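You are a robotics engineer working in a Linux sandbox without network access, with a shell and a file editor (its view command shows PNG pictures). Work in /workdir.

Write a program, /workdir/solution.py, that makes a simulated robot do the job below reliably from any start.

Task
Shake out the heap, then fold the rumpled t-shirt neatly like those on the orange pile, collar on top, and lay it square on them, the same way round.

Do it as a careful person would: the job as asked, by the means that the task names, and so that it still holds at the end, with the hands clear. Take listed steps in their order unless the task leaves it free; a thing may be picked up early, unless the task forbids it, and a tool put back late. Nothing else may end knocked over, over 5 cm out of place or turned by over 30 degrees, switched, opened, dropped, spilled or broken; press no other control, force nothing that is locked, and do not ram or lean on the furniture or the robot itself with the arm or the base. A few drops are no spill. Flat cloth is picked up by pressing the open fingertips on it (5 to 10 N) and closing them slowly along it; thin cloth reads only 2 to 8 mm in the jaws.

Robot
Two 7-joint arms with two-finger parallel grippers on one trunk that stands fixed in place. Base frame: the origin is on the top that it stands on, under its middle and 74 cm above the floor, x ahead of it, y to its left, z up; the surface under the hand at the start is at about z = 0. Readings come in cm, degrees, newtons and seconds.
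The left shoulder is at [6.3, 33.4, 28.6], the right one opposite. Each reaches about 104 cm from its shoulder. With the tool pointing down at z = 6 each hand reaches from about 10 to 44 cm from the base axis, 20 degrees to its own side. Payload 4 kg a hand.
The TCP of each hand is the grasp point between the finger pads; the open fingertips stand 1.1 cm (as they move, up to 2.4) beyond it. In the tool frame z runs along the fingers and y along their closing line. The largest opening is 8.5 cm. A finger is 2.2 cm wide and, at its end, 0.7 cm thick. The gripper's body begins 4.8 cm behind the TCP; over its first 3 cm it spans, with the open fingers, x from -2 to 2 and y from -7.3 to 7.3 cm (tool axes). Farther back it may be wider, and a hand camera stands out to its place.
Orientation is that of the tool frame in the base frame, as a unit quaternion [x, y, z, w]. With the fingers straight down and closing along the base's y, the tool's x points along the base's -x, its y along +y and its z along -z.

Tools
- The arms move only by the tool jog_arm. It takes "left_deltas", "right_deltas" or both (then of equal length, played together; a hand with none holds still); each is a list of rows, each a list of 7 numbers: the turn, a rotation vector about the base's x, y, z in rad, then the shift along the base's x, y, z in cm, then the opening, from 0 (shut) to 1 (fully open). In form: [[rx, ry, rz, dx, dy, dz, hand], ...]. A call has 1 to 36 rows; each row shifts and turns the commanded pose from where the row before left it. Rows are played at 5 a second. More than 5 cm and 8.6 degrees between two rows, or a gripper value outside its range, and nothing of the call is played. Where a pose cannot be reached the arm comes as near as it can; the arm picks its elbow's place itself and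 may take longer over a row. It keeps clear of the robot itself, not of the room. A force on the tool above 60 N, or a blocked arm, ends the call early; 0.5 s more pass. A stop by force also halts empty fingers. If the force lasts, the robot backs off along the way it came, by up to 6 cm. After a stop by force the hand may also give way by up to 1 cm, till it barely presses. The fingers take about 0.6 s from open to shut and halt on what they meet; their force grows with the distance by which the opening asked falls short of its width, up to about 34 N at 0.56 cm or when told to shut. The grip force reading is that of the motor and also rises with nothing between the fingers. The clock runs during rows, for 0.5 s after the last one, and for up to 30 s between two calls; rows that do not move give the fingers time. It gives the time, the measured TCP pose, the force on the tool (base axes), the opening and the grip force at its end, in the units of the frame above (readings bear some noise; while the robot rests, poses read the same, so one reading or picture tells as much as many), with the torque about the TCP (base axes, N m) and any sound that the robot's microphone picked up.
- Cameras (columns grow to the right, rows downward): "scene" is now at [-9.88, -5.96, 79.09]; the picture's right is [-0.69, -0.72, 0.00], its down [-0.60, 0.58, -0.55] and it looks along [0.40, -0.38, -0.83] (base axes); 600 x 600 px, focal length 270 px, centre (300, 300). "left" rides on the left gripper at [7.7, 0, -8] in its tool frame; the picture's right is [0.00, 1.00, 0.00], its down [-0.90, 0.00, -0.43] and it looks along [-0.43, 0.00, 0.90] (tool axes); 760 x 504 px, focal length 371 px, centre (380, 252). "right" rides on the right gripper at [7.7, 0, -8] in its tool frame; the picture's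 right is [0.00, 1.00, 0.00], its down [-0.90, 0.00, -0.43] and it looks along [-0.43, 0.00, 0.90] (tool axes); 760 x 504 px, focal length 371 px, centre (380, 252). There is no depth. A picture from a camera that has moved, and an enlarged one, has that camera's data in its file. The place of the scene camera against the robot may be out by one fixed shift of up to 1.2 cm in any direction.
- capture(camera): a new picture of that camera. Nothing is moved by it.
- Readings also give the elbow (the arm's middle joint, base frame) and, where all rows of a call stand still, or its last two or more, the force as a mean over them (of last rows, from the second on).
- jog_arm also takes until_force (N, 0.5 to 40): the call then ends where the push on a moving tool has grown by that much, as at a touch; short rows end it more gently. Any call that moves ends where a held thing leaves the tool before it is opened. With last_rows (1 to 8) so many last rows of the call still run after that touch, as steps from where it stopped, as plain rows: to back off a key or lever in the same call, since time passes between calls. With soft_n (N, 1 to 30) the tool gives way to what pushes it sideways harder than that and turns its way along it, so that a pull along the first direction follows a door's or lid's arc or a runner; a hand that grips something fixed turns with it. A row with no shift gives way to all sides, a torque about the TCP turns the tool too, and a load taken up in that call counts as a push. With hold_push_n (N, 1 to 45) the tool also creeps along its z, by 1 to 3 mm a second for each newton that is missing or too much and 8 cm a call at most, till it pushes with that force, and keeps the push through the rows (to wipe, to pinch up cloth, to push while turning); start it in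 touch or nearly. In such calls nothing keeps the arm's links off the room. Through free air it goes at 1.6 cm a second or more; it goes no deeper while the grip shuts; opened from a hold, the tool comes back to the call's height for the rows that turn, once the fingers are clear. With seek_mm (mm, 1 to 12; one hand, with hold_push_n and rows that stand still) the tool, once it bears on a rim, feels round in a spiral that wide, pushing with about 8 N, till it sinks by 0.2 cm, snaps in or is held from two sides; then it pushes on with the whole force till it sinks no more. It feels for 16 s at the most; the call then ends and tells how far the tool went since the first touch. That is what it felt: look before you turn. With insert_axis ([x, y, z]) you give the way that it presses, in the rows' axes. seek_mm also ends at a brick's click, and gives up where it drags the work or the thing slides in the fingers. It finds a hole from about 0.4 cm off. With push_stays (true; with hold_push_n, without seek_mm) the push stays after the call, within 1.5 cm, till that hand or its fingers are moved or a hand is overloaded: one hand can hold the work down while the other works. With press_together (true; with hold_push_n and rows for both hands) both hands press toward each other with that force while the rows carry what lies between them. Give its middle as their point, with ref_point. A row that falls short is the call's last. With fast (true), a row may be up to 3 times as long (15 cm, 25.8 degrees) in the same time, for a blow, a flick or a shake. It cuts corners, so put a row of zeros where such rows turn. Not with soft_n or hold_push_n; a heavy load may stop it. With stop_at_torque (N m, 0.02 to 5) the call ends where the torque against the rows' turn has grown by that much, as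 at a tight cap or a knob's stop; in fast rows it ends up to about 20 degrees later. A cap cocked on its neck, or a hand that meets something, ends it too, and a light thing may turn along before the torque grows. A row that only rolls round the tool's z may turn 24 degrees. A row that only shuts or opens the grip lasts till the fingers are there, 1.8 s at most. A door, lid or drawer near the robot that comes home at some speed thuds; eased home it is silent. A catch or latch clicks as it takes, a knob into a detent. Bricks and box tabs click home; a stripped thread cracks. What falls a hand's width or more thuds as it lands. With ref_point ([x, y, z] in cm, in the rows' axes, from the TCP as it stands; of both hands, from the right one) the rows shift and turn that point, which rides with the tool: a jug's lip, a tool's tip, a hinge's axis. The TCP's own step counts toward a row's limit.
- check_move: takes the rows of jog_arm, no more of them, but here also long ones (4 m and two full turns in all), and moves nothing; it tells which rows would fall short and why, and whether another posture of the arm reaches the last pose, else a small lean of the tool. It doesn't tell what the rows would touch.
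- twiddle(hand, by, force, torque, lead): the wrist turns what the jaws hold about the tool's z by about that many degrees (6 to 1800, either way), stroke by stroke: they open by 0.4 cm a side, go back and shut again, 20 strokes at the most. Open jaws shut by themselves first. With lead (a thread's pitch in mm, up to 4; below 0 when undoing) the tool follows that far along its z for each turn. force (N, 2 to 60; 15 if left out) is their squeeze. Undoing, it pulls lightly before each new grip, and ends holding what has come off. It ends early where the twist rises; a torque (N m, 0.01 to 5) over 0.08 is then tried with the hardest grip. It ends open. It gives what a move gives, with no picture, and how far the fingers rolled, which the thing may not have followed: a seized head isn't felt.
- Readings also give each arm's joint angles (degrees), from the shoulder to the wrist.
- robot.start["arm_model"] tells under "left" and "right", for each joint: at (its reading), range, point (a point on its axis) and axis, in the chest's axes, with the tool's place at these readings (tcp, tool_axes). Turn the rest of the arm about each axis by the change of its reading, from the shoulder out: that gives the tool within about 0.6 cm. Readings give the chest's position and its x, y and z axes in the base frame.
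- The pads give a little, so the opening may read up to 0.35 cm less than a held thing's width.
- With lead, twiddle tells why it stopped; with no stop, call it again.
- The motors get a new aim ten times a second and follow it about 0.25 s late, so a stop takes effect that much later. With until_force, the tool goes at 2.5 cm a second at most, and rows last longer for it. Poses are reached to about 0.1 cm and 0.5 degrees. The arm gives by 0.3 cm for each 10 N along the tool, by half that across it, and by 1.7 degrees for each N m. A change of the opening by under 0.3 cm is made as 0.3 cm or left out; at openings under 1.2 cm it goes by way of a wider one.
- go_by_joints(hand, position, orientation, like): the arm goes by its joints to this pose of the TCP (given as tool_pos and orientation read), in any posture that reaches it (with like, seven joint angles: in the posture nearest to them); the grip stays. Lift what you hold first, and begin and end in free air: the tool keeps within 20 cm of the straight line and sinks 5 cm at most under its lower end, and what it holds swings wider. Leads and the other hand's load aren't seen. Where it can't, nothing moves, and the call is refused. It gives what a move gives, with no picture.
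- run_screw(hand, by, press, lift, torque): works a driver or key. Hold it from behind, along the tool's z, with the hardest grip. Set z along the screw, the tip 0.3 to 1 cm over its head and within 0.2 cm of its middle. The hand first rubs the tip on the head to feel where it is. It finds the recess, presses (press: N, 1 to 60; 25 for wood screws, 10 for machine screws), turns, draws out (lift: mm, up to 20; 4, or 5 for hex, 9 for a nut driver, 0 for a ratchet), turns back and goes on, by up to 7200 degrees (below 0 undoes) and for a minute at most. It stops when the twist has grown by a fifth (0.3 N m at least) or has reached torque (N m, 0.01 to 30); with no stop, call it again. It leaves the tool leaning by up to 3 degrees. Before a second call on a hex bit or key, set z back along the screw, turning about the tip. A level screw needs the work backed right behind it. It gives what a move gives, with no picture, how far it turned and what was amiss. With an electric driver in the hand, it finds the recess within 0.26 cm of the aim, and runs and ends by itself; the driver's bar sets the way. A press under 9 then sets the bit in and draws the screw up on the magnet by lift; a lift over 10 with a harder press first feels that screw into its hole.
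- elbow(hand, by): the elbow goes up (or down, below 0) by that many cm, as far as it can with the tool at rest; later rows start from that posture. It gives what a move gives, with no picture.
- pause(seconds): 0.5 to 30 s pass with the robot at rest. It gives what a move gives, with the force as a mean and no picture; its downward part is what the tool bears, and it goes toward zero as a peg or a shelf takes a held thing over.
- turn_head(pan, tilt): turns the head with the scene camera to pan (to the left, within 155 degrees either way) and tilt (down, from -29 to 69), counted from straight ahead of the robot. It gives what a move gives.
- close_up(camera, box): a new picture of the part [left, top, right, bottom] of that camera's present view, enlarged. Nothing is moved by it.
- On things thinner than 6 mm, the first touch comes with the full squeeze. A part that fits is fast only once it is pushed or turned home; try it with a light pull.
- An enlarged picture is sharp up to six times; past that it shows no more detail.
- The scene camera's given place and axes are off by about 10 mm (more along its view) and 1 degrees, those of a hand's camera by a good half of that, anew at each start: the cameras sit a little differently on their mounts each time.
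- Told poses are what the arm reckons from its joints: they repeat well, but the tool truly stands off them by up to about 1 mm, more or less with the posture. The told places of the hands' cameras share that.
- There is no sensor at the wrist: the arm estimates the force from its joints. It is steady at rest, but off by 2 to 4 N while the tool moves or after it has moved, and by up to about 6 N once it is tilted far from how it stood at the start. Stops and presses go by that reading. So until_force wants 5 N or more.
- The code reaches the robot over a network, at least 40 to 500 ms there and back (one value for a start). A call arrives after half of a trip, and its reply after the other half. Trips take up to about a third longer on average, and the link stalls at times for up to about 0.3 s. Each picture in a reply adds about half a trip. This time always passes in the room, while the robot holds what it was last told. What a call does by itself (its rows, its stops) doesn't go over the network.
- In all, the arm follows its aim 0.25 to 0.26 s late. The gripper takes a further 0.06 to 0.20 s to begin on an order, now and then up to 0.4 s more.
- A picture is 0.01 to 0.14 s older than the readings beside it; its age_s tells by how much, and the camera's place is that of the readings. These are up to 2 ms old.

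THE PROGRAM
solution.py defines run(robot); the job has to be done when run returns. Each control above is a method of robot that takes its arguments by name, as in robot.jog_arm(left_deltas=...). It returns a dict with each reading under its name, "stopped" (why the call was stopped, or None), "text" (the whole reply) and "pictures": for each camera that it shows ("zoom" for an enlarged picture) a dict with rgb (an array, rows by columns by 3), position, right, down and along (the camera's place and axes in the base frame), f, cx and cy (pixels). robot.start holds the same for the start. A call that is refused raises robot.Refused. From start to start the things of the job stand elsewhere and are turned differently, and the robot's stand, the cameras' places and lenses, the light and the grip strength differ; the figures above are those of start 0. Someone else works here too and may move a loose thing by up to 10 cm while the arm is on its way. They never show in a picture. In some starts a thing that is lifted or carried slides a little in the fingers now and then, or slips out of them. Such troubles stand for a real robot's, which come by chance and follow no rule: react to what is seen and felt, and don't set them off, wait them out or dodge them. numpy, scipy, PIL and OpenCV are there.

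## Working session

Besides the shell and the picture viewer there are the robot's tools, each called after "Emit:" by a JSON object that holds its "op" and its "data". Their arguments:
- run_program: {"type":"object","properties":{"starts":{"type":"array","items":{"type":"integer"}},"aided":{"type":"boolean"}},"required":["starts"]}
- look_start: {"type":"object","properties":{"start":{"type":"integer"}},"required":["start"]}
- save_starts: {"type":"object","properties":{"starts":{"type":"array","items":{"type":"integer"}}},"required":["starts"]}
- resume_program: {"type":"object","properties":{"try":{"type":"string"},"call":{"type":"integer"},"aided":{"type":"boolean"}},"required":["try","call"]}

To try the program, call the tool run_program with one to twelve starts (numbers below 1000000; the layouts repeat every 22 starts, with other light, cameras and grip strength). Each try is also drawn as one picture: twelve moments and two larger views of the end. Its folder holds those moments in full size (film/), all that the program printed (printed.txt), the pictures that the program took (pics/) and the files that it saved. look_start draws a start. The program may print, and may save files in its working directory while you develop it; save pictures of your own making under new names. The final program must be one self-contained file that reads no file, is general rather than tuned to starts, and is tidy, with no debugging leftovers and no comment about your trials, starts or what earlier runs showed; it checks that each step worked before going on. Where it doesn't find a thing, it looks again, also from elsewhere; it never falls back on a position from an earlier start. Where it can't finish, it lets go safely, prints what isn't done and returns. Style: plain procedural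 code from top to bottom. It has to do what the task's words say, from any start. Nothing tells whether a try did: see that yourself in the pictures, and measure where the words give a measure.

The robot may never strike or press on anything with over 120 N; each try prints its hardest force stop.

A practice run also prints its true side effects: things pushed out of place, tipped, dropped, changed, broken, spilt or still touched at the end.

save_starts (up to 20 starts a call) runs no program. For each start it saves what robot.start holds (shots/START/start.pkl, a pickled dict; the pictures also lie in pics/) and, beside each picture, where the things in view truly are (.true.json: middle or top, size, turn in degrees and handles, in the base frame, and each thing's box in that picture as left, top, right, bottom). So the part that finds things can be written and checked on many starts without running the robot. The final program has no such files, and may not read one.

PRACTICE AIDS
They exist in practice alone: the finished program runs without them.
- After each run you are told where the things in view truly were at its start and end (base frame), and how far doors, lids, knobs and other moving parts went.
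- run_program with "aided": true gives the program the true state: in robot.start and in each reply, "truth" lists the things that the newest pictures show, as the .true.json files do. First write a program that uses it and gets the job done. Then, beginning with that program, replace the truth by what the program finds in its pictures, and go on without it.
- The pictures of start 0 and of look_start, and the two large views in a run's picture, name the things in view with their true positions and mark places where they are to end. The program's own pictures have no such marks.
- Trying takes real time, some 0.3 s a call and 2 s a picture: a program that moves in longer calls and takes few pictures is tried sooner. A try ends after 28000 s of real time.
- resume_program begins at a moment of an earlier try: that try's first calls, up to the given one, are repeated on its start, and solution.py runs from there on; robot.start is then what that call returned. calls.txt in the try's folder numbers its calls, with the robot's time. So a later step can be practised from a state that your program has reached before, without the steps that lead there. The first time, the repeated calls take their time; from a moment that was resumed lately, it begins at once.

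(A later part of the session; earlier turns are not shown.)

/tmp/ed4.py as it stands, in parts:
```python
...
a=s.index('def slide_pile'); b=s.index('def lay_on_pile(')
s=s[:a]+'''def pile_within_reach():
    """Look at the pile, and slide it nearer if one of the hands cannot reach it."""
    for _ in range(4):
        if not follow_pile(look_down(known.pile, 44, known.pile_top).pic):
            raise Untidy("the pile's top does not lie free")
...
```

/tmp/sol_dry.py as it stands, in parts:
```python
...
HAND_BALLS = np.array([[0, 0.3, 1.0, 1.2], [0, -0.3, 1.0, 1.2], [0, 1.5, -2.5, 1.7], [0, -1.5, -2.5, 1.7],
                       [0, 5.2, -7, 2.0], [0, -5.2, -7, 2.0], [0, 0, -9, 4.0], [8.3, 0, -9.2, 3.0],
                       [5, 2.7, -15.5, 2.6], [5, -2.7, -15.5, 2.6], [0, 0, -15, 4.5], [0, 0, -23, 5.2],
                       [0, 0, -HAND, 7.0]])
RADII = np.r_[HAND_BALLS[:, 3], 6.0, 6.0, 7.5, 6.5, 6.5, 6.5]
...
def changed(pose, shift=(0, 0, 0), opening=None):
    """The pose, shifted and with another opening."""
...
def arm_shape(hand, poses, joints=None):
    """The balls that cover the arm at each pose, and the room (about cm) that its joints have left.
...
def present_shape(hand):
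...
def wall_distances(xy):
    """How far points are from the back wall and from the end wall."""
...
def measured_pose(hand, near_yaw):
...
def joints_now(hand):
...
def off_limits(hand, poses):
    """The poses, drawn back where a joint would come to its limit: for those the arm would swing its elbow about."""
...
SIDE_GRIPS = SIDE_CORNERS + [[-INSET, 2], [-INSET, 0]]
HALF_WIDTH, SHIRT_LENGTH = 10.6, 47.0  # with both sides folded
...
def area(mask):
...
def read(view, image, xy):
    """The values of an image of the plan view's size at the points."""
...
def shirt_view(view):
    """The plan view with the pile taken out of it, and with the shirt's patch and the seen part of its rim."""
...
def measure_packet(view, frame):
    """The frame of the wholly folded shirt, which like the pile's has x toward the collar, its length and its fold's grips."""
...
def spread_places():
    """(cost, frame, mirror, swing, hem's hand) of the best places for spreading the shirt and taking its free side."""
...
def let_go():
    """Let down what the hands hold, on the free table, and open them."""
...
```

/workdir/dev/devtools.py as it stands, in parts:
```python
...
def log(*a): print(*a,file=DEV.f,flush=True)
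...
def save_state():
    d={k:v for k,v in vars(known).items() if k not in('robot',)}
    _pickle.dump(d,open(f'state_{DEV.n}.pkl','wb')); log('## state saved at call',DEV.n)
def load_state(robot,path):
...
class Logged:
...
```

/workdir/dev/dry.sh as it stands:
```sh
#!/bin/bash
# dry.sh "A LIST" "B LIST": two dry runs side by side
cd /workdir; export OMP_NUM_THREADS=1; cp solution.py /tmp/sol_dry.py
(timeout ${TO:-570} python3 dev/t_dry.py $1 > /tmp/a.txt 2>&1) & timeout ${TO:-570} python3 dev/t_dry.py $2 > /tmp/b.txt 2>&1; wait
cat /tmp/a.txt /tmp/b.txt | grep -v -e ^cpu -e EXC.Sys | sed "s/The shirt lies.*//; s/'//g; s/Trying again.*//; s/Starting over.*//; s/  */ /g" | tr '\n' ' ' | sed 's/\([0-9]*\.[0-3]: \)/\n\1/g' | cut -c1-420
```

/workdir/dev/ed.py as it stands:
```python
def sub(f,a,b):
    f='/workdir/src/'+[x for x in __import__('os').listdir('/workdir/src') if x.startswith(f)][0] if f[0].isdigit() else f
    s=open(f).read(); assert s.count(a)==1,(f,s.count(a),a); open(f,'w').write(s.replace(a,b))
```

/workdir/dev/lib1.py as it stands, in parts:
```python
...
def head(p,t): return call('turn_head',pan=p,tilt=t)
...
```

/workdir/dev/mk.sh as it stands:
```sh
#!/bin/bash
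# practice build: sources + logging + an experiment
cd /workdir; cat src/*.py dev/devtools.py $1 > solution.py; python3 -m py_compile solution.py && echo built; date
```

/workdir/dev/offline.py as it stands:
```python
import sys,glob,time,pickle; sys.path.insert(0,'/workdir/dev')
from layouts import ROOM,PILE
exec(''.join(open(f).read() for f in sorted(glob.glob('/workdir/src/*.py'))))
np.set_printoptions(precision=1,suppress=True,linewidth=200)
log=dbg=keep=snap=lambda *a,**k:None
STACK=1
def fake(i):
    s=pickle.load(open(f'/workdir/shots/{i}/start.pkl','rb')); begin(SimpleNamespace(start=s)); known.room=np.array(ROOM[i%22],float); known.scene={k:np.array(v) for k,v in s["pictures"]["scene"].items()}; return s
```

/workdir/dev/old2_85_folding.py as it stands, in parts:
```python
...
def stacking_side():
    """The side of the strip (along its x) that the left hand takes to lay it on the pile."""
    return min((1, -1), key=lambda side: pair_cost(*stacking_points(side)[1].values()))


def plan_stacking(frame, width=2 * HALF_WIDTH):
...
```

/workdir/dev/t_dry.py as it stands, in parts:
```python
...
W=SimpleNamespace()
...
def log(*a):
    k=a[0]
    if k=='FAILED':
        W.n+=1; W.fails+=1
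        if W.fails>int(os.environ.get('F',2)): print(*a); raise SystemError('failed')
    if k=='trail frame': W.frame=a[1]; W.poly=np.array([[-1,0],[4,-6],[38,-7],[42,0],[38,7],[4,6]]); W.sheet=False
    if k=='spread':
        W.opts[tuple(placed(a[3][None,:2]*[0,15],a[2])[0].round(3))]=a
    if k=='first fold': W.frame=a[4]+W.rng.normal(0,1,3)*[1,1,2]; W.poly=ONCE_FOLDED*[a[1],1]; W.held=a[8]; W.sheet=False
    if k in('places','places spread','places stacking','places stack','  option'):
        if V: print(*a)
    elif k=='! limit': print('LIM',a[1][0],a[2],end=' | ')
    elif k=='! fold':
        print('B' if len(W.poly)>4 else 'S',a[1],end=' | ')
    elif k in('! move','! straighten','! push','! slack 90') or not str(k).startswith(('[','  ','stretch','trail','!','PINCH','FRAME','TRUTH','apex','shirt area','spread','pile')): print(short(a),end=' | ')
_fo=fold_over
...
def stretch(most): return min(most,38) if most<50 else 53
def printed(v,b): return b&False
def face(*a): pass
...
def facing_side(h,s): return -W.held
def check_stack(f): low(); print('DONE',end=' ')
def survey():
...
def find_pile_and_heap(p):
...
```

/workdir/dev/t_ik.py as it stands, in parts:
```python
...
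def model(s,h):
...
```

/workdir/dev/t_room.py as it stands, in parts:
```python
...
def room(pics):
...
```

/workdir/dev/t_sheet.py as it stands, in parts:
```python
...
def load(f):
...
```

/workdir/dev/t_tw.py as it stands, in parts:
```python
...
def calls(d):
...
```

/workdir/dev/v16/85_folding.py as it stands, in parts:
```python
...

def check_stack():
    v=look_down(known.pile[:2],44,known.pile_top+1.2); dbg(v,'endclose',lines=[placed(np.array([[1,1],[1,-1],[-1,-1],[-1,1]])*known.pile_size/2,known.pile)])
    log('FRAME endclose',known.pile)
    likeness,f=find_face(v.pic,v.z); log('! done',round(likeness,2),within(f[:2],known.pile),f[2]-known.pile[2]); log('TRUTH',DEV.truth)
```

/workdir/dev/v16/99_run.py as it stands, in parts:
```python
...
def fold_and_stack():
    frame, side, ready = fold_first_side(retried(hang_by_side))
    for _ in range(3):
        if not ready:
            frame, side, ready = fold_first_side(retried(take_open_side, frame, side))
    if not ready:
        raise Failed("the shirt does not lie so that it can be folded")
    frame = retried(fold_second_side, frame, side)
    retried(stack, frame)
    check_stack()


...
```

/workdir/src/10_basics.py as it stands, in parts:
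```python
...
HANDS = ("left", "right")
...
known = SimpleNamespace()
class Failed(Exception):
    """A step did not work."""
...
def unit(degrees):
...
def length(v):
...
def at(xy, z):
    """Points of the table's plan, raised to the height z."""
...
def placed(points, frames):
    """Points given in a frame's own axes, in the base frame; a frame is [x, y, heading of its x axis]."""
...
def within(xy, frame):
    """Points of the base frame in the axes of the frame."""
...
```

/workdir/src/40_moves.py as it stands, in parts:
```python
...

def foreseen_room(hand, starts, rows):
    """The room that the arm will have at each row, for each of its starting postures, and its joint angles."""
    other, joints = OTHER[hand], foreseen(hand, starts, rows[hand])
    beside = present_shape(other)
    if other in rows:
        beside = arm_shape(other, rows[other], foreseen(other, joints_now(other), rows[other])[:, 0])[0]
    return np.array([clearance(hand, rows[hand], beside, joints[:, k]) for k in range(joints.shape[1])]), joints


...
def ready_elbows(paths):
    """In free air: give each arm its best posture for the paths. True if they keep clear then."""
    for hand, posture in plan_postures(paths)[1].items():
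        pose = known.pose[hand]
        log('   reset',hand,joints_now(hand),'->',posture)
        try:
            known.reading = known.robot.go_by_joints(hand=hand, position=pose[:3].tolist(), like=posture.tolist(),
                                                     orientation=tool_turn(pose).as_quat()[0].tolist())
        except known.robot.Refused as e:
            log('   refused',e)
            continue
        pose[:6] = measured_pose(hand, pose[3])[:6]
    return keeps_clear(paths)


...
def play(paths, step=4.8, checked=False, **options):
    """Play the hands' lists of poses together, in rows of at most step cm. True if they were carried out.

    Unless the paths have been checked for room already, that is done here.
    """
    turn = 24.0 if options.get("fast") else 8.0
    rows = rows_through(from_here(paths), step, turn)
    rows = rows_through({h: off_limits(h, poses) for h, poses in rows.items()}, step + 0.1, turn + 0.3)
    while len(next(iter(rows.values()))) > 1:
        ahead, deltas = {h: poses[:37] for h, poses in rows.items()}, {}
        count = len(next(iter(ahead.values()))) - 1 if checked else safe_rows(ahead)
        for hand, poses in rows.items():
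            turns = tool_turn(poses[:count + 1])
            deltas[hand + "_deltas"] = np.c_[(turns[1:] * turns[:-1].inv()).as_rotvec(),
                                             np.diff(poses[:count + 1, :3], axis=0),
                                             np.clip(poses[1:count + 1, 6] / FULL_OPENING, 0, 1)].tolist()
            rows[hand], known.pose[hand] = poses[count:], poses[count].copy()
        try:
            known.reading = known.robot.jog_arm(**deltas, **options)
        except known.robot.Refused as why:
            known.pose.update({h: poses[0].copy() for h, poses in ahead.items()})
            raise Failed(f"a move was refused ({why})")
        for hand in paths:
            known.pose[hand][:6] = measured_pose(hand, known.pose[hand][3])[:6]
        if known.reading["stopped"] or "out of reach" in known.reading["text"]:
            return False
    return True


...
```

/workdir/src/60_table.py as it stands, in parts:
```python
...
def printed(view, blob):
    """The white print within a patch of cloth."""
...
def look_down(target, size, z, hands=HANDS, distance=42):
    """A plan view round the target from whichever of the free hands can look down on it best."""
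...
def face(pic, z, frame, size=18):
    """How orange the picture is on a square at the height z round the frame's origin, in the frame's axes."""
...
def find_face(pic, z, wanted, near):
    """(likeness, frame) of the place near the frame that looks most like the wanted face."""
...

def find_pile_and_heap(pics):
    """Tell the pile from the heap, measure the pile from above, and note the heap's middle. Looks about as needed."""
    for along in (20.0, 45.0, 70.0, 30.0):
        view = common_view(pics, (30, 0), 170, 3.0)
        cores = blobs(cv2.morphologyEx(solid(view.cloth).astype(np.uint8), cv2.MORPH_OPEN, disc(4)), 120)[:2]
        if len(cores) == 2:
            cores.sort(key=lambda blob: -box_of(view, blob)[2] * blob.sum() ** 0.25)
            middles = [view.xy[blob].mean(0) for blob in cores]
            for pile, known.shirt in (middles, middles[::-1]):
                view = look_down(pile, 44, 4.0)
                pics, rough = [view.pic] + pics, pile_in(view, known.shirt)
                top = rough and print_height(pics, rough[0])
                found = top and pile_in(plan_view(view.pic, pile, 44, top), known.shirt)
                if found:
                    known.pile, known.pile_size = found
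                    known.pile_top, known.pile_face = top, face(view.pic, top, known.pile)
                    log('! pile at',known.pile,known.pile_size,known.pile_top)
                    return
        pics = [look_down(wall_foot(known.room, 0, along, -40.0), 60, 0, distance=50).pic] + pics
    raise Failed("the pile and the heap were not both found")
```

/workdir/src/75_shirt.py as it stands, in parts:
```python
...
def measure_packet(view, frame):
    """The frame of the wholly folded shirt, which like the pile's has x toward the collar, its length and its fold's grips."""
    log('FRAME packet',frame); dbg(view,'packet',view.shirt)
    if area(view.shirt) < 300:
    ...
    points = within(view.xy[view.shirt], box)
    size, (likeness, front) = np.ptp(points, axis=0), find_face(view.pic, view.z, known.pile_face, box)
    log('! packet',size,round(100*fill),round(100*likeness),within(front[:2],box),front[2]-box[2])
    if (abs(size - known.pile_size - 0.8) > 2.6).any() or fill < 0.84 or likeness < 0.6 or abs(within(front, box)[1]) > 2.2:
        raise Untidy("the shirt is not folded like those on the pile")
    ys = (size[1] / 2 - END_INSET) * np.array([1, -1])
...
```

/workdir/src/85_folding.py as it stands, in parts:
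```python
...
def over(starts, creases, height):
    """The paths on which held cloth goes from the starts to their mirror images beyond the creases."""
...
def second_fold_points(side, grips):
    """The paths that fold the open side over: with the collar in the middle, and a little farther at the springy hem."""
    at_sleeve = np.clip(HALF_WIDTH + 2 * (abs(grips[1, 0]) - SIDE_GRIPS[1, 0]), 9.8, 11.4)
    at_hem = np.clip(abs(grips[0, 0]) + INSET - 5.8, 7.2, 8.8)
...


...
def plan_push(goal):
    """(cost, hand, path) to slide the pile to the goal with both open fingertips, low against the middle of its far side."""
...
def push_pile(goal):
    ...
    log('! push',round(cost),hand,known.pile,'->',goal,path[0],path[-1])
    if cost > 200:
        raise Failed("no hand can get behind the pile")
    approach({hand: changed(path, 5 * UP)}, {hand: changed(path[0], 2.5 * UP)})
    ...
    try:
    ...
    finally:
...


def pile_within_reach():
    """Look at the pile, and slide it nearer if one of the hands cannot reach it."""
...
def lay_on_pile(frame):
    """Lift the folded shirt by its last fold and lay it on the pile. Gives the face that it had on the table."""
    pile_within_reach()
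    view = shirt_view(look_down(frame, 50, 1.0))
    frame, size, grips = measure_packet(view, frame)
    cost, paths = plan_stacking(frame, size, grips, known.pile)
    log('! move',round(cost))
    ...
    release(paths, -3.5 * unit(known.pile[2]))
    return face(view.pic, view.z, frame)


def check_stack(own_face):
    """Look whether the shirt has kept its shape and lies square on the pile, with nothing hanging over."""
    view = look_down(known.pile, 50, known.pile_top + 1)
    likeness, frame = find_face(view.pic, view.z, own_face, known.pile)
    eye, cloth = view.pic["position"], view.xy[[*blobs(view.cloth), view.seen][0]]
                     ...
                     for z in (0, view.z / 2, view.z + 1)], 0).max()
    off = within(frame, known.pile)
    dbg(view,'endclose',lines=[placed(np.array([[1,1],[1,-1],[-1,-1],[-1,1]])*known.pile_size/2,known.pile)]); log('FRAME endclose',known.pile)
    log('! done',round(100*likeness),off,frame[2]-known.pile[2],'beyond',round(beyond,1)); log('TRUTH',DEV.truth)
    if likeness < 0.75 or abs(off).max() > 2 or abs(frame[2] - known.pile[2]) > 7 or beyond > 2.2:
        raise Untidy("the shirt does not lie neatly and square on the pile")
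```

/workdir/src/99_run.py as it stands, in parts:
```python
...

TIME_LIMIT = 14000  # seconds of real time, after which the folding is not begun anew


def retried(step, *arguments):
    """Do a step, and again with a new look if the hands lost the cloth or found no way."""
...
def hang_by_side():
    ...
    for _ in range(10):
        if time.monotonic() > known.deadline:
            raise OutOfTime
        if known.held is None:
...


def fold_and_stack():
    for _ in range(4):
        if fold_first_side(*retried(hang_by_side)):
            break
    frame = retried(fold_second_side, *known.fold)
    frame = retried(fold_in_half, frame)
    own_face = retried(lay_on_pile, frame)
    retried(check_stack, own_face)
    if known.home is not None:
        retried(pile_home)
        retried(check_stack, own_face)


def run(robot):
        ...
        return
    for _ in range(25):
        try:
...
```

```bash
cd /workdir; for r in 008 009 010 011 012 013 018 019; do for d in runs/${r}_*; do echo -n "$d: "; ls $d | head -3 | tr '\n' ' '; grep -h -o "t=[0-9.]* wall=[0-9]*/[0-9]*" $d/log.txt $d/printed.txt 2>/dev/null | sed -n '1p;$p' | tr '\n' ' '; echo; done; done | head -40; grep -B3 -A6 "stopped in row 23" runs/021_start57/log.txt | cut -c1-420
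```

```text
runs/008_start0: calls.txt film film.png t=3.5 wall=4/5 t=9.3 wall=2/18 
runs/008_start1: calls.txt film film.png t=3.7 wall=4/4 t=10.4 wall=2/18 
runs/008_start11: calls.txt film film.png t=3.4 wall=4/5 t=9.6 wall=1/17 
runs/008_start13: calls.txt film film.png t=3.5 wall=4/4 t=13.7 wall=3/25 
runs/008_start14: calls.txt film film.png t=3.6 wall=4/6 t=9.8 wall=2/23 
runs/008_start18: calls.txt film film.png t=3.6 wall=5/6 t=9.9 wall=2/23 
runs/008_start20: calls.txt film film.png t=3.6 wall=5/7 t=9.6 wall=2/23 
runs/008_start3: calls.txt film film.png t=3.5 wall=5/6 t=10.8 wall=2/23 
runs/008_start4: calls.txt film film.png t=3.5 wall=4/5 t=10.1 wall=2/19 
runs/008_start6: calls.txt film film.png t=3.7 wall=5/6 t=10.6 wall=1/20 
runs/008_start7: calls.txt film film.png t=3.4 wall=4/5 t=11.1 wall=2/24 
runs/008_start8: calls.txt film film.png t=3.6 wall=4/5 t=9.8 wall=2/18 
runs/009_start0: calls.txt dbg_012_pile.png dbg_020_tip.png t=3.7 wall=4/4 t=103.4 wall=7/993 
runs/009_start1: calls.txt dbg_012_pile.png dbg_020_tip.png t=2.9 wall=3/4 t=136.1 wall=29/1246 
runs/009_start11: calls.txt dbg_012_pile.png dbg_020_tip.png t=3.5 wall=4/5 t=44.1 wall=19/317 
runs/009_start13: calls.txt dbg_012_pile.png dbg_020_tip.png t=3.5 wall=4/4 t=113.0 wall=3/1030 
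runs/009_start20: calls.txt dbg_012_pile.png dbg_020_tip.png t=3.5 wall=3/4 t=94.4 wall=3/977 
runs/009_start4: calls.txt dbg_012_pile.png dbg_021_tip.png t=3.5 wall=4/5 t=89.9 wall=36/1026 
runs/009_start6: calls.txt dbg_012_pile.png dbg_020_tip.png t=3.5 wall=3/5 t=146.1 wall=5/1268 
runs/009_start7: calls.txt dbg_012_pile.png dbg_020_tip.png t=3.4 wall=3/4 t=98.7 wall=4/870 
runs/010_start0: calls.pkl calls.txt film t=2.5 wall=3/4 t=113.8 wall=3/139 
runs/010_start13: calls.pkl calls.txt film t=2.0 wall=2/3 t=142.7 wall=3/166 
runs/010_start20: calls.pkl calls.txt film t=2.9 wall=3/5 t=126.7 wall=2/158 
runs/010_start4: calls.pkl calls.txt film t=1.7 wall=2/3 t=133.9 wall=2/164 
runs/011_start0: calls.pkl calls.txt dbg_012_pile.png t=3.7 wall=4/5 t=201.0 wall=2/2011 
runs/011_start1: calls.pkl calls.txt dbg_012_pile.png t=3.0 wall=4/4 t=165.5 wall=21/1738 
runs/011_start13: calls.pkl calls.txt dbg_012_pile.png t=3.6 wall=4/5 t=143.7 wall=31/1382 
runs/011_start17: calls.pkl calls.txt dbg_012_pile.png t=3.5 wall=4/5 t=177.2 wall=48/1870 
runs/011_start2: calls.pkl calls.txt dbg_012_pile.png t=3.5 wall=4/5 t=223.0 wall=34/2148 
runs/011_start20: calls.pkl calls.txt dbg_013_pile.png t=3.8 wall=4/6 t=164.8 wall=1/1690 
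runs/011_start3: calls.pkl calls.txt dbg_012_pile.png t=3.5 wall=4/5 t=134.4 wall=12/1350 
runs/011_start4: calls.pkl calls.txt dbg_013_pile.png t=3.6 wall=4/5 t=234.0 wall=33/2517 
runs/011_start5: calls.pkl calls.txt dbg_012_pile.png t=3.8 wall=4/5 t=182.8 wall=6/2057 
runs/011_start6: calls.pkl calls.txt dbg_012_pile.png t=3.9 wall=5/6 t=193.0 wall=7/2023 
runs/011_start7: calls.pkl calls.txt dbg_013_pile.png t=3.6 wall=4/5 t=139.5 wall=10/1373 
runs/011_start8: calls.pkl calls.txt dbg_012_pile.png t=3.8 wall=5/6 t=234.7 wall=12/2401 
runs/012_start0: calls.txt film film.png 
runs/013_start1: calls.txt film film.png 
runs/018_start19: calls.txt film film.png 
runs/019_start19: calls.txt film film.png 
[71 jog_arm4 t=190.4 wall=13/2108] L[32.9 35.9 57.4] y-41 l20,0 w0.24 F[-0.1 -2.3 -0.4] R[59.9 12.1 51.5] y139 l39,16 w0.32 F[ 0.2 -1.2 -0.1]  
      own [[66.0, 11.3, 20.6], [60.6, 12.7, 48.6], [34.2, 35.4, 55.1], [41.0, 32.5, 5.5]] neck [32.5, 39.3, 29.8] open 0.13 top 57.1
[72 close_up {'camera': 'scene', 'box': [108, 45, 382, 318]}]
[73 jog_arm23 t=196.4 wall=68/2178] L[ 5.  -8.6 10.4] y-41 l-39,-16 w0.24 F[0.2 0.8 0.3] R[ 35.2 -25.    6.8] y139 l7,-7 w0.32 F[-29.7  34.2 -20.7] stopped in row 23 (right hand): the force on the tool passed its limit at 92 N (the readings are from after the stop); the commanded pose is now the measured one 
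      own [[55.2, -4.0, 0.2], [34.7, -26.1, 3.7], [3.7, -9.7, 8.3], [34.5, 26.5, 1.1]] neck [10.5, 13.2, 0.2] open 0.89 top 9.4
FAILED a hand was held up with the shirt in it ['fold_and_stack', 'fold_and_stack', 'fold_first_side', 'follow']
[74 jog_arm5 t=198.2 wall=19/2197] L[ 8.5 -7.2 17.4] y-41 l-39,-16 w3.57 F[-0.8 -0.2  0.5] R[ 33.6 -23.1  13.5] y143 l14,-13 w3.53 F[-0.3 -0.9  0.2]  
      own [[55.2, -3.9, 0.2], [34.8, -27.9, 1.8], [2.2, -13.0, 1.3], [34.5, 26.5, 1.1]] neck [10.4, 13.3, 0.2] open 0.93 top 2.2
[75 jog_arm10 t=202.0 wall=30/2227] L[35.5 27.7 21.9] y-90 l0,0 w3.57 F[ 0.2 -0.9  1.5] R[ 32.1 -11.2  36. ] y120 l0,0 w3.53 F[-0.4  0.   0.9]  
[76 close_up {'camera': 'scene', 'box': [196, 200, 424, 427]}]
```

```bash
cd /workdir; cat > /tmp/t3.py <<'E'
exec(open('/workdir/dev/t_sheet.py').read().split("if __name__")[0])
fake(13)
v,s=load(sorted(glob.glob('/workdir/runs/021_start57/view_*sheet.pkl'))[0]); print(known.room,known.shoulder)
f=open('/workdir/runs/021_start57/calls.pkl','rb'); C=[]
while True:
    try: C.append(pickle.load(f))
    except EOFError: break
k=[i for i,c in enumerate(C) if c[2]['stopped']][0]
known.chest=np.array(C[k][2]['chest position']); print(known.chest)
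for c in C[k-1:k+2]:
    known.reading=c[2]
    for h in HANDS: known.pose[h]=measured_pose(h,0)
    b=present_shape('right')[0]; print(c[0],joints_now('right'),known.pose['right'],c[2]['right_moment'],c[2]['right_elbow'])
    print('  wall',wall_distances(b)[0]-RADII); print('  ',b[-7:])
print(np.array(C[k][1]['right_deltas'])[:,3:6].T)
print(known.model['right']['range'].T)
E
python3 /tmp/t3.py; ls runs/021_start57/pics | sed -n '30,60p' | grep png | tr '\n' ' '
```

```text
[315.2  45.1  79.8] {'left': array([ 6. , 33. , 28.6]), 'right': array([  6. , -33. ,  28.6])}
[-0.  -0.  28.6]
jog_arm [ 40.1  30.7 -16.2  42.3  28.6  70.8  87.5] [ 59.9  12.1  51.5 139.3  38.7  16.    0.3] [-0.1, 0.15, 0.06] [22.7, -19.71, 64.8]
  wall [ 9.7  9.6 10.3  9.8 11.8 10.1  9.4 18.4 17.7 16.9 10.5 11.9 12.1 11.8 10.4  7.6  9.4 10.2 11.1]
   [[ 40.8   4.2  74.6]
 [ 34.7  -3.8  71.3]
 [ 28.7 -11.7  68.1]
 [ 22.7 -19.7  64.9]
 [ 17.1 -24.1  52.8]
 [ 11.5 -28.6  40.7]
 [  6.  -33.   28.6]]
jog_arm [ 44.   26.2  12.3 139.5  53.6  17.   58. ] [ 35.2 -25.    6.8 143.   14.2 -13.5   0.3] [-2.84, -2.67, -0.27] [19.8, -20.41, 66.29]
  wall [ 0.9  0.8  1.8  1.3  3.4  2.1  1.4 10.2 10.   9.3  2.9  4.9  5.8  8.1  9.3  9.1 10.4 10.7 11.1]
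   [[ 27.7 -17.9  36. ]
 [ 25.1 -18.7  46.1]
 [ 22.5 -19.6  56.2]
 [ 19.8 -20.4  66.3]
 [ 15.2 -24.6  53.7]
 [ 10.6 -28.8  41.1]
 [  6.  -33.   28.6]]
jog_arm [ 28.9  13.   -7.5 133.9  31.1  33.9  78.5] [ 33.6 -23.1  13.5 140.9  11.5 -10.2   3.5] [0.0, 0.06, -0.16] [14.49, -28.99, 69.59]
  wall [ 3.7  3.3  4.2  3.6  5.3  4.3  3.3 12.3 11.5 11.   4.4  5.8  6.1  7.6  8.   6.9  9.  10.  11.1]
   [[ 27.5 -17.6  43.4]
 [ 23.1 -21.4  52.1]
 [ 18.8 -25.2  60.9]
 [ 14.5 -28.9  69.6]
 [ 11.6 -30.3  55.9]
 [  8.8 -31.7  42.3]
 [  6.  -33.   28.6]]
[[-0.2 -0.2 -1.2 -1.2 -1.2 -1.2 -1.3 -1.3 -1.3 -1.3 -1.3 -1.3 -1.1 -1.1 -1.1 -1.1 -1.1 -1.1 -1.1 -1.1 -1.1 -1.1 -1.1]
 [-0.2 -0.2 -1.8 -1.8 -1.8 -1.8 -1.9 -1.9 -1.9 -1.9 -1.9 -1.9 -1.6 -1.6 -1.6 -1.6 -1.6 -1.6 -1.6 -1.6 -1.6 -1.6 -1.6]
 [-2.2 -2.2 -1.6 -1.6 -1.6 -1.6 -2.1 -2.1 -2.1 -2.1 -2.1 -2.1 -2.2 -2.2 -2.2 -2.2 -2.2 -1.8 -1.8 -1.8 -1.8 -1.8 -1.8]]
[[-173. -124. -173.    4. -173. -115. -173.]
 [ 173.  124.  173.  143.  173.  115.  173.]]
071_zoom.png 085_zoom.png 090_zoom.png 095_zoom.png 109_zoom.png 114_zoom.png 120_zoom.png 128_zoom.png 137_left.png 139_right.png 147_zoom.png 149_zoom.png 152_left.png 
```

```bash
cd /workdir; cat > /tmp/e4.py <<'E'
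exec(open('/workdir/dev/ed.py').read())
sub('40','''def foreseen_room(''','''def off_walls(hand, poses):
    """The poses after the first, drawn back a little where the hand would graze a wall."""
    balls = arm_shape(hand, poses)[0][:, :len(HAND_BALLS)]
    lacking = np.clip(0.8 - (wall_distances(balls) - HAND_BALLS[:, 3]).min(2), 0, 2.5).T
    lacking[0] = 0
    if lacking.max()>0.3: log('! wall',hand,lacking.max().round(1))
    return changed(poses, at(-lacking @ unit(known.room[0] + np.array([0, 90])), 0))


def foreseen_room(''')
sub('40','off_limits(h, poses) for h','off_limits(h, off_walls(h, poses)) for h')
sub('75','''    size, (likeness, front) = np.ptp(points, axis=0), find_face(view.pic, view.z, known.pile_face, box)
    log('! packet',size,round(100*fill),round(100*likeness),within(front[:2],box),front[2]-box[2])
    if (abs(size - known.pile_size - 0.8) > 2.6).any() or fill < 0.84 or likeness < 0.6 or abs(within(front, box)[1]) > 2.2:
''','''    size = np.ptp(points, axis=0)
    log('! packet',size,round(100*fill),area(printed(view, view.shirt)))
    if (abs(size - known.pile_size - 0.8) > 2.6).any() or fill < 0.82 or area(printed(view, view.shirt)) < 4:
''')
sub('85','np.clip(HALF_WIDTH + 2 * (abs(grips[1, 0]) - SIDE_GRIPS[1, 0]), 9.8, 11.4)','np.clip(HALF_WIDTH - 0.7 + 2 * (abs(grips[1, 0]) - SIDE_GRIPS[1, 0]), 9.3, 10.4)')
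sub('85','''    for _ in range(3):
        if length(known.home - known.pile[:2]) < 2.5:
            known.home = None
            return
''','''    for _ in range(4):
        astray = length(known.home - known.pile[:2])
        if astray < 2.5 or (astray < 4.5 and plan_push(known.home)[0] > 30):
            return
''')
sub('85','if cost > 200:\n        raise Failed("no hand','if cost > 300:\n        raise Failed("no hand')
sub('85','''lay it on the pile. Gives the face that it had on the table."""
    pile_within_reach()
    view = shirt_view(look_down(frame, 50, 1.0))
    frame, size, grips = measure_packet(view, frame)
''','''lay it on the pile."""
    pile_within_reach()
    frame, size, grips = measure_packet(shirt_view(look_down(frame, 50, 1.0)), frame)
''')
sub('85','''    return face(view.pic, view.z, frame)
''','')
sub('85','''def check_stack(own_face):
    """Look whether the shirt has kept its shape and lies square on the pile, with nothing hanging over."""''','''def check_stack():
    """Look whether the shirt shows its print and collar where the pile's top did, with nothing hanging over."""''')
sub('85','view.z, own_face, known.pile)','view.z, known.pile_face, known.pile)')
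sub('85','''    off = within(frame, known.pile)
''','''    off, turn = within(frame, known.pile), frame[2] - known.pile[2]
    collar = within(placed([[10, 0]], frame)[0], known.pile)
''')
sub('85','''    if likeness < 0.75 or abs(off).max() > 2 or abs(frame[2] - known.pile[2]) > 7 or beyond > 2.2:
''','''    if likeness < 0.82 or abs(off).max() > 2.5 or abs(collar[1]) > 3 or abs(turn) > 8 or beyond > 2.6:
''')
sub('99','''    own_face = retried(lay_on_pile, frame)
    retried(check_stack, own_face)
    if known.home is not None:
        retried(pile_home)
        retried(check_stack, own_face)
''','''    retried(lay_on_pile, frame)
    retried(check_stack)
''')
s=open('/workdir/src/99_run.py').read()
s=s[:s.index('    for _ in range(25):')]+'''    stacked = False
    for _ in range(25):
        try:
            let_go()
            fold_and_stack()
            stacked = True
            break
        except troubles as why:
            print(f"Starting over: {why}.")
            log('FAILED',why,[f.name for f in _tb.extract_tb(_sys.exc_info()[2])][1:])
        except OutOfTime:
            print("It is too late to start over.")
            break
    try:
        let_go()
        if known.home is not None:
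            retried(pile_home)
        if known.home is not None and stacked:
            retried(check_stack)
    except troubles as why:
        print(f"Not done: {why}.")
        return
    print("The shirt lies folded on the pile." if stacked else "Not done: the shirt does not lie neatly folded on the pile.")
'''
open('/workdir/src/99_run.py','w').write(s)
E
python3 /tmp/e4.py
cat > /tmp/t4.py <<'E'
import re,glob,numpy as np,collections
rows=[];tot=collections.Counter()
for d in glob.glob('/workdir/runs/021_*')+glob.glob('/workdir/runs/020_*'):
    t0=w0=0;hold=False;prev=[];last=''
    for l in open(d+'/log.txt'):
        m=re.match(r'\[(\d+) ([a-z_]+)(\d*) t=([\d.]+) wall=(\d+)/(\d+)',l)
        if not m:
            if not l.startswith(('[','   ')): prev.append(l.split()[0] if l[0]!='!' else l.split()[1])
            continue
        t,w=float(m[4]),int(m[6]); n=int(m[3] or 0); mv=min(n*0.2+0.9,t-t0) if m[2]=='jog_arm' else min(3,t-t0)
        ws=[float(x) for x in re.findall(r' w([\d.]+)',l)]
        rows.append((mv,t-t0-mv,w-w0,int(m[5]),hold)); 
        if t-t0-mv>3: tot[(hold,tuple(sorted(set(prev))))]+=(w-w0)*(t-t0-mv)/(t-t0)/24
        hold=min(ws)<1.5; t0,w0=t,w; prev=[]
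R=np.array(rows,float)
for h in (0,1):
    r=R[R[:,4]==h]; print(h,len(r),'move',r[:,0].sum()/24,'idle',r[:,1].sum()/24,'wall',r[:,2].sum()/24,'in call',r[:,3].sum()/24,np.linalg.lstsq(r[:,:2],r[:,2],rcond=None)[0])
for k,v in tot.most_common(14): print(round(v),k)
E
python3 /tmp/t4.py
```

```text
0 1952 move 205.3499999999999 idle 93.45000000000006 wall 1999.2916666666667 in call 1412.9583333333333 [ 3.98477226 12.8874702 ]
1 2837 move 252.83333333333323 idle 64.36250000000011 wall 3900.5 in call 3810.9166666666665 [12.95822316 10.81393944]
282 (False, ('apex', 'pile', 'places', 'shirt'))
185 (False, ('pile', 'places', 'shirt'))
144 (True, ('first', 'front:', 'option'))
101 (True, ('PINCH', 'spread'))
78 (False, ())
19 (True, ())
9 (False, ('pile', 'sheet', 'shirt', 'take'))
7 (False, ('pile',))
3 (False, ('guess', 'pile', 'sheet', 'shirt', 'take'))
3 (False, ('pile', 'places', 'sheet', 'shirt', 'take'))
3 (False, ('FRAME', 'open', 'pile', 'sheet', 'shirt', 'take'))
1 (False, ('apex', 'pile', 'sheet', 'shirt', 'slack', 'take'))
1 (False, ('TRUTH', 'push', 'slid'))
0 (False, ('FRAME', 'open', 'pile', 'sheet', 'shirt', 'slack', 'take'))
```

```bash
cd /workdir; cat > /tmp/e5.py <<'E'
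exec(open('/workdir/dev/ed.py').read())
sub('99','''        if known.home is not None and stacked:
            retried(check_stack)
''','''            if stacked:
                retried(check_stack)
''')
sub('99','''        if time.monotonic() > known.deadline:
''','''        if time.monotonic() + HEAD_START * (known.held is None) > known.deadline:
''')
sub('99','''TIME_LIMIT = 14000  # seconds of real time, after which the folding is not begun anew
''','''TIME_LIMIT = 13200  # seconds of real time, after which the folding is not begun anew
HEAD_START = 2500  # so much earlier, the shirt is no longer taken back off the pile
''')
sub('99','''        find_pile_and_heap(pics)
''','''        find_pile_and_heap(pics)
        spread_places()
''')
sub('/workdir/dev/t_dry.py','def check_stack(f):','def check_stack():')
sub('/workdir/dev/t_dry.py','def printed(v,b): return b&False','def printed(v,b): return b&(len(W.poly)==4 and W.poly[:,1].max()<30)')
sub('/workdir/dev/t_dry.py',"'! slack 90')","'! slack 90','! wall')")
E
python3 /tmp/e5.py
cat > dev/e11.py <<'E'
import sys as _sys
WALL=1e9
class WallOut(BaseException): pass
_run=run
def run(robot): _run(Logged(robot))
E
bash dev/mk.sh dev/e11.py; ls /tmp/cache | cut -d_ -f1 | sort -n | uniq | tr '\n' ' '
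cat > dev/strip.py <<'E'
import ast,glob,re,sys,builtins,symtable
src=''.join(open(f).read() for f in sorted(glob.glob('/workdir/src/*.py')))
def dev(n):
    if isinstance(n,ast.Expr):
        v=n.value.body if isinstance(n.value,ast.IfExp) else n.value
        return isinstance(v,ast.Call) and ast.unparse(v.func) in('log','dbg','snap','keep','_pickle.dump')
    if isinstance(n,ast.If): return all(map(dev,n.body+n.orelse))
    return isinstance(n,ast.Assign) and ast.unparse(n)=='planned = frame'
spans=[]
def walk(n):
    for c in ast.iter_child_nodes(n):
        if dev(c): spans.append(c)
        else: walk(c)
walk(ast.parse(src)); L=src.split('\n')
for n in sorted(spans,key=lambda n:(n.lineno,n.col_offset),reverse=True):
    assert n.lineno==n.end_lineno
    l=L[n.lineno-1]; L[n.lineno-1]=l[:n.col_offset]+'\0'+l[n.end_col_offset:]
out=[]
for l in L:
    if '\0' in l:
        l=re.sub(r'; *\0','',l)
        if not l.replace('\0','').strip(): continue
        assert '\0' not in l,l
    out.append(l.rstrip())
s='\n'.join(out).replace('except known.robot.Refused as e:','except known.robot.Refused:')
s=re.sub(r'\n+(# -{20,} )',r'\n\n\n\1',s).rstrip()+'\n'
s=open('/workdir/dev/head.txt').read()+s
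open(sys.argv[1],'w').write(s)
top=symtable.symtable(s,'s','exec'); defined={x.get_name() for x in top.get_symbols() if x.is_assigned() or x.is_imported()}; used=set()
def scan(t):
    for x in t.get_symbols():
        if x.is_referenced() and (x.is_global() or t is top):
            used.add(x.get_name())
            if x.get_name() not in defined and not hasattr(builtins,x.get_name()): print('undefined',x.get_name(),t.get_name())
    for c in t.get_children(): scan(c)
scan(top); print('unused',defined-used)
for f in ast.walk(ast.parse(s)):
    if isinstance(f,ast.FunctionDef):
        st={n.id for n in ast.walk(f) if isinstance(n,ast.Name) and isinstance(n.ctx,ast.Store)}|{a.arg for a in f.args.args}
        ld={n.id for n in ast.walk(f) if isinstance(n,ast.Name) and isinstance(n.ctx,ast.Load)}
        if st-ld-{'_'} or '_' in ld: print('local',f.name,st-ld-{'_'})
print(len(s.split('\n')),'lines; long:',[(i+1,len(l)) for i,l in enumerate(s.split('\n')) if len(l)>124])
E
cat > dev/head.txt <<'E'
"""Shake out a rumpled t-shirt, fold it like those on the pile, and lay it square on them.

1. Find the walls, the pile and the heap.
2. Shake the shirt out, and spread it between both hands until one of its sides lies free.
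3. Hang it by that side, lay it face down, and fold that side over; then the other side; then the shoulders.
4. Lift it by the last fold and lay it on the pile, collar on top and the same way round.

Each step is checked in a picture or by the fingers' opening. One that failed is done again, or the shirt is
shaken out anew. Lengths are in cm and angles in degrees.
"""
E
python3 dev/strip.py /tmp/final.py
```

```text
built
0 4 8 11 14 18 unused {'run'}
local fold_over {'cost'}
local lay_on_pile {'cost'}
2169 lines; long: [(580, 128), (714, 128), (1063, 131), (1083, 125), (1280, 135), (1327, 128), (1432, 125), (1496, 127), (1535, 127), (1555, 128), (1560, 127), (1807, 127), (1825, 127), (1827, 131), (1833, 130), (1849, 137), (1857, 131), (1858, 130), (1985, 125), (1993, 126), (2168, 125)]
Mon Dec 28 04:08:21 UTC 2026
```

```bash
cd /workdir; TO=280 bash dev/dry.sh "13.0 3.1 11.0" "4.0 8.0 1.2"
```

```text
13.0: spread 16+28 sw0 rr | take 12 | Z1r 165 [60. 5. 58.] False | take 20 | Z1r 91 [61. 5. 60.] True | B 9 | S 21 | ! move 22 | DONE  
3.1: spread 22+19 sw22 ll | take 18 | Z1r 138 [56. -1. 60.] True | B 395 | ! wall right 1.5 | ! wall right 0.8 | SHORT 2.1 | S 193 | SHORT 1.7 | ! move 23 | DONE  
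11.0: spread 71+87 sw22 rr | take 32 | Z1l 388 [ 19. 17. 180.] False | take 46 | ! wall right 0.5 | Z1l 232 [ 22. 20. 174.] True | B 25 | S 70 | ! push 2 left [-1. 63. 0.] -> [23.4 54.1] [-16.9 68.8 1.8 0. 5. 0. 8.5] [ 9.8 58.9 1.9 0. 20. 0. 8.5] | LIM l 0.0 | ! move 43 | DONE ! push 5 left [23.4 54.1 0. ] -> [-1. 63.] [ 39.4 48.3 1.8 180. -5. 0. 8.5] [ 12.5 58.2 1.8 180. -10. 0. 8.5] | DONE  
4.0: spread 71+87 sw22 rr | take 32 | Z1l 447 [ 19. 17. 180.] False | take 22 | Z1l 274 [ 19. 17. 180.] True | B 24 | S 38 | ! push 32 left [ 0.1 54.8 -22. ] -> [21.6 50.2] [-15.8 58.2 1.8 -22. 4.6 -1.9 8.5] [ 8.1 53.2 1.9 -22. 18.5 -7.5 8.5] | ! move 164 | DONE ! push 47 left [ 21.6 50.2 -22. ] -> [ 0.1 54.8] [ 37.6 46.8 1.8 158. -9.3 3.7 8.5] [ 13.8 51.8 2. 158. -27.8 11.2 8.5] | DONE  
8.0: spread 25+38 sw22 rl | SHORT 1.5 | take 27 | Z-1r 94 [ 14. -26. 330.] True | B 7 | S 21 | ! move 11 | DONE  
1.2: spread 24+39 sw22 rr | take 18 | Z-1l 128 [ 62. 17. 120.] True | B 13 | S 82 | ! move 21 | DONE  
```

```bash
cd /workdir; awk 'length>120{print NR": "$0}' /tmp/final.py; grep -n -i -e "start [0-9]" -e trial -e "run [0-9]" -e DEV -e truth -e "log(" /tmp/final.py | head
```

```text
360:     upright = np.maximum(1 - length(balls[:, -4:-3, :2] - known.shoulder[hand][:2]) / 12, 0)  # then the elbow drifts most
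580:     """(cost, postures) from which the arms keep clearest along the paths, and end with elbows up and wrists not turned over."""
692:         needed = np.interp(np.arange(21), [0, 7, 13, 20], np.minimum([first - 0.3, 9, 9, max(last - 0.3, -1)], room_wanted))
714:     plan = cheapest(((plan_postures(way)[0] + 0.3 * k, way) for k, way in enumerate(islice(clear_ways(goals), 12))), least + 12)
975:     arms = [known.shoulder[h][:2] + part * (p[..., None, :2] - known.shoulder[h][:2]) for h, p in zip(HANDS, (left, right))]
1058:     hand = min(hands, key=lambda h: reach_cost(h, target[None] + 30 * UP)[0] + 0.05 * length(target - known.pose[h][:3]))
1063:     travel(*({**aside, hand: pose} for aside in asides for pose in viewing_poses(hand, target, distance, aside)[:5 - len(asides)]))
1083:     """The height at which the other pictures agree best with the first on the print round the middle; None if they don't."""
1189:     """Open the fingers, brush the held bit of cloth on by that much (for all hands or each), and take them out of it."""
1279:     return cheapest((plan_strokes({h: np.vstack([points[:, i] + bow * bulge, ends[h][1:]]) for i, h in enumerate(starts)},
1280:                                   outward, slack, turns) for bulge in ([0, 0, 0], [7, 0, 0], [0, 0, -5], [14, 0, -3], [-7, 0, 0])), 45)
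1286:         follow({h: [changed(known.pose[h], 0.7 * (path[2, 2] - known.pose[h][2]) * UP)] for h, path in paths.items()}, step)
1327:     return map_coordinates(image.astype(float), np.moveaxis((xy - view.xy[0, 0]) / PIXEL, -1, 0)[::-1], order=1, mode="nearest")
1388:     """The point of the shirt's rim near the guess that lies farthest that way; the guess itself where the rim is hidden."""
1394:     """[(grips, outward heading)] for the side whose hem corner and sleeve tip lie about there; [] if they are not free."""
1417:     """The grips for the side from the tip of a spread shirt to the first of its held ends that is a side's length away."""
1432:     """1 if the print faces to the right of the line from the hem's corner to the sleeve that the shirt hangs by, else -1."""
1445:     """The frame, moved and turned so that the shirt's straight edge lies at x = side * HALF_WIDTH; None if none is seen."""
1469:     """The frame of the once folded shirt, in it the grips of its open side, and whether it lies neatly and face down."""
1485:     ends = np.array([placed([[side * HALF_WIDTH, 0], [side * HALF_WIDTH, 45]], edge) for side, edge in zip((1, -1), edges)])
1496:     """The frame of the wholly folded shirt, which like the pile's has x toward the collar, its length and its fold's grips."""
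1535:     hand = min(HANDS, key=lambda h: reach_cost(h, at([heap] * 2, [5, 40])).sum() + 0.02 * length(heap - known.shoulder[h][:2]))
1555:     """Pinch a thin corner that stands out, far from where the shirt was last held; best_hand does if it can. Gives the hand."""
1560:     costs = 0.2 * bluntness - length(corners[:, None] - known.held).min(1) + np.random.default_rng().normal(0, 1, len(corners))
1631:     """The hem's and the sleeve's paths that lay down the hanging sheet, which at first is swung round its lowest tip."""
1664:     """Stretch the shirt between the two hands, shake it out and lay it down. Its lowest tip is mostly a hem's corner."""
1768:     """The paths that fold the open side over: with the collar in the middle, and a little farther at the springy hem."""
1799:     points, outline = stacking_points()[:, [1, 3, -1]], covered(known.pile_size / 2 * [[1, 1], [1, -1], [-1, -1], [-1, 1]])
1807:     plans = ((min((extra + pinch_cost(points, hand, frame, 0, 0), hand) for hand in HANDS), frame) for extra, frame in options)
1815:     return plan_carry(by_hand(placed(at(grips, 0), frame), hand), in_hands(stacking_points(grips[:, 1], size), hand, pile),
1825:     """(cost, frame) of the best places for the first fold, and for all that follows or for next_hand to take the other hem."""
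1827:     landing = (between(HALF_OUTLINE[:4], 4) + [0.5 if tight else 4, 1]) * [-side, 1]  # where the open side first touches the table
1832:         astray = np.array([[-1.2 * side, -1.2], [-1.2 * side, 0]])  # the shirt does not land exactly where it is meant to
1833:         steps += [(second_fold_points(side, open_grips(side))[:, [0, 2, -1]] + at(astray, 0)[:, None], HANDS, 90 + 90 * side, 30),
1849:         return 0.6 * arms.sum() + np.maximum(arms[1:] - 50, 0).sum() + cramped(frame) + crowding_cost(placed(covered(outline), frame), 4)
1857:         stacking = np.array([plan_stacking(halved(frame), SHIRT_LENGTH / 2, grips, stacking_place()[0])[0] for _, frame in places])
1858:         places = sorted(((cost + 0.3 * more, frame) for (cost, frame), more in zip(places, stacking)), key=lambda place: place[0])
1907:     """Hang the shirt by the hem's corner and the sleeve of one of the sides. Gives the hem's hand, or None if it cannot."""
1931:     """Lay the hanging shirt down and fold the held side over. True if it is then meant to lie ready for the next fold."""
1934:     follow({h: [changed(known.pose[h], sign * (span - length(apart)) / 2 * normed(apart))] for h, sign in SIGNS.items()})
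1985:     """(cost, hand, path) to slide the pile to the goal with both open fingertips, low against the middle of its far side."""
1993:         poses = np.c_[ends, [facing + wrap(heading - facing)] * 2, np.outer([first, last], unit(heading)), [FULL_OPENING] * 2]
2168:     print("The shirt lies folded on the pile." if stacked else "Not done: the shirt does not lie neatly folded on the pile.")
129:    return np.where(hidden, np.nan, np.log(light + 5)).astype(np.float32)
```

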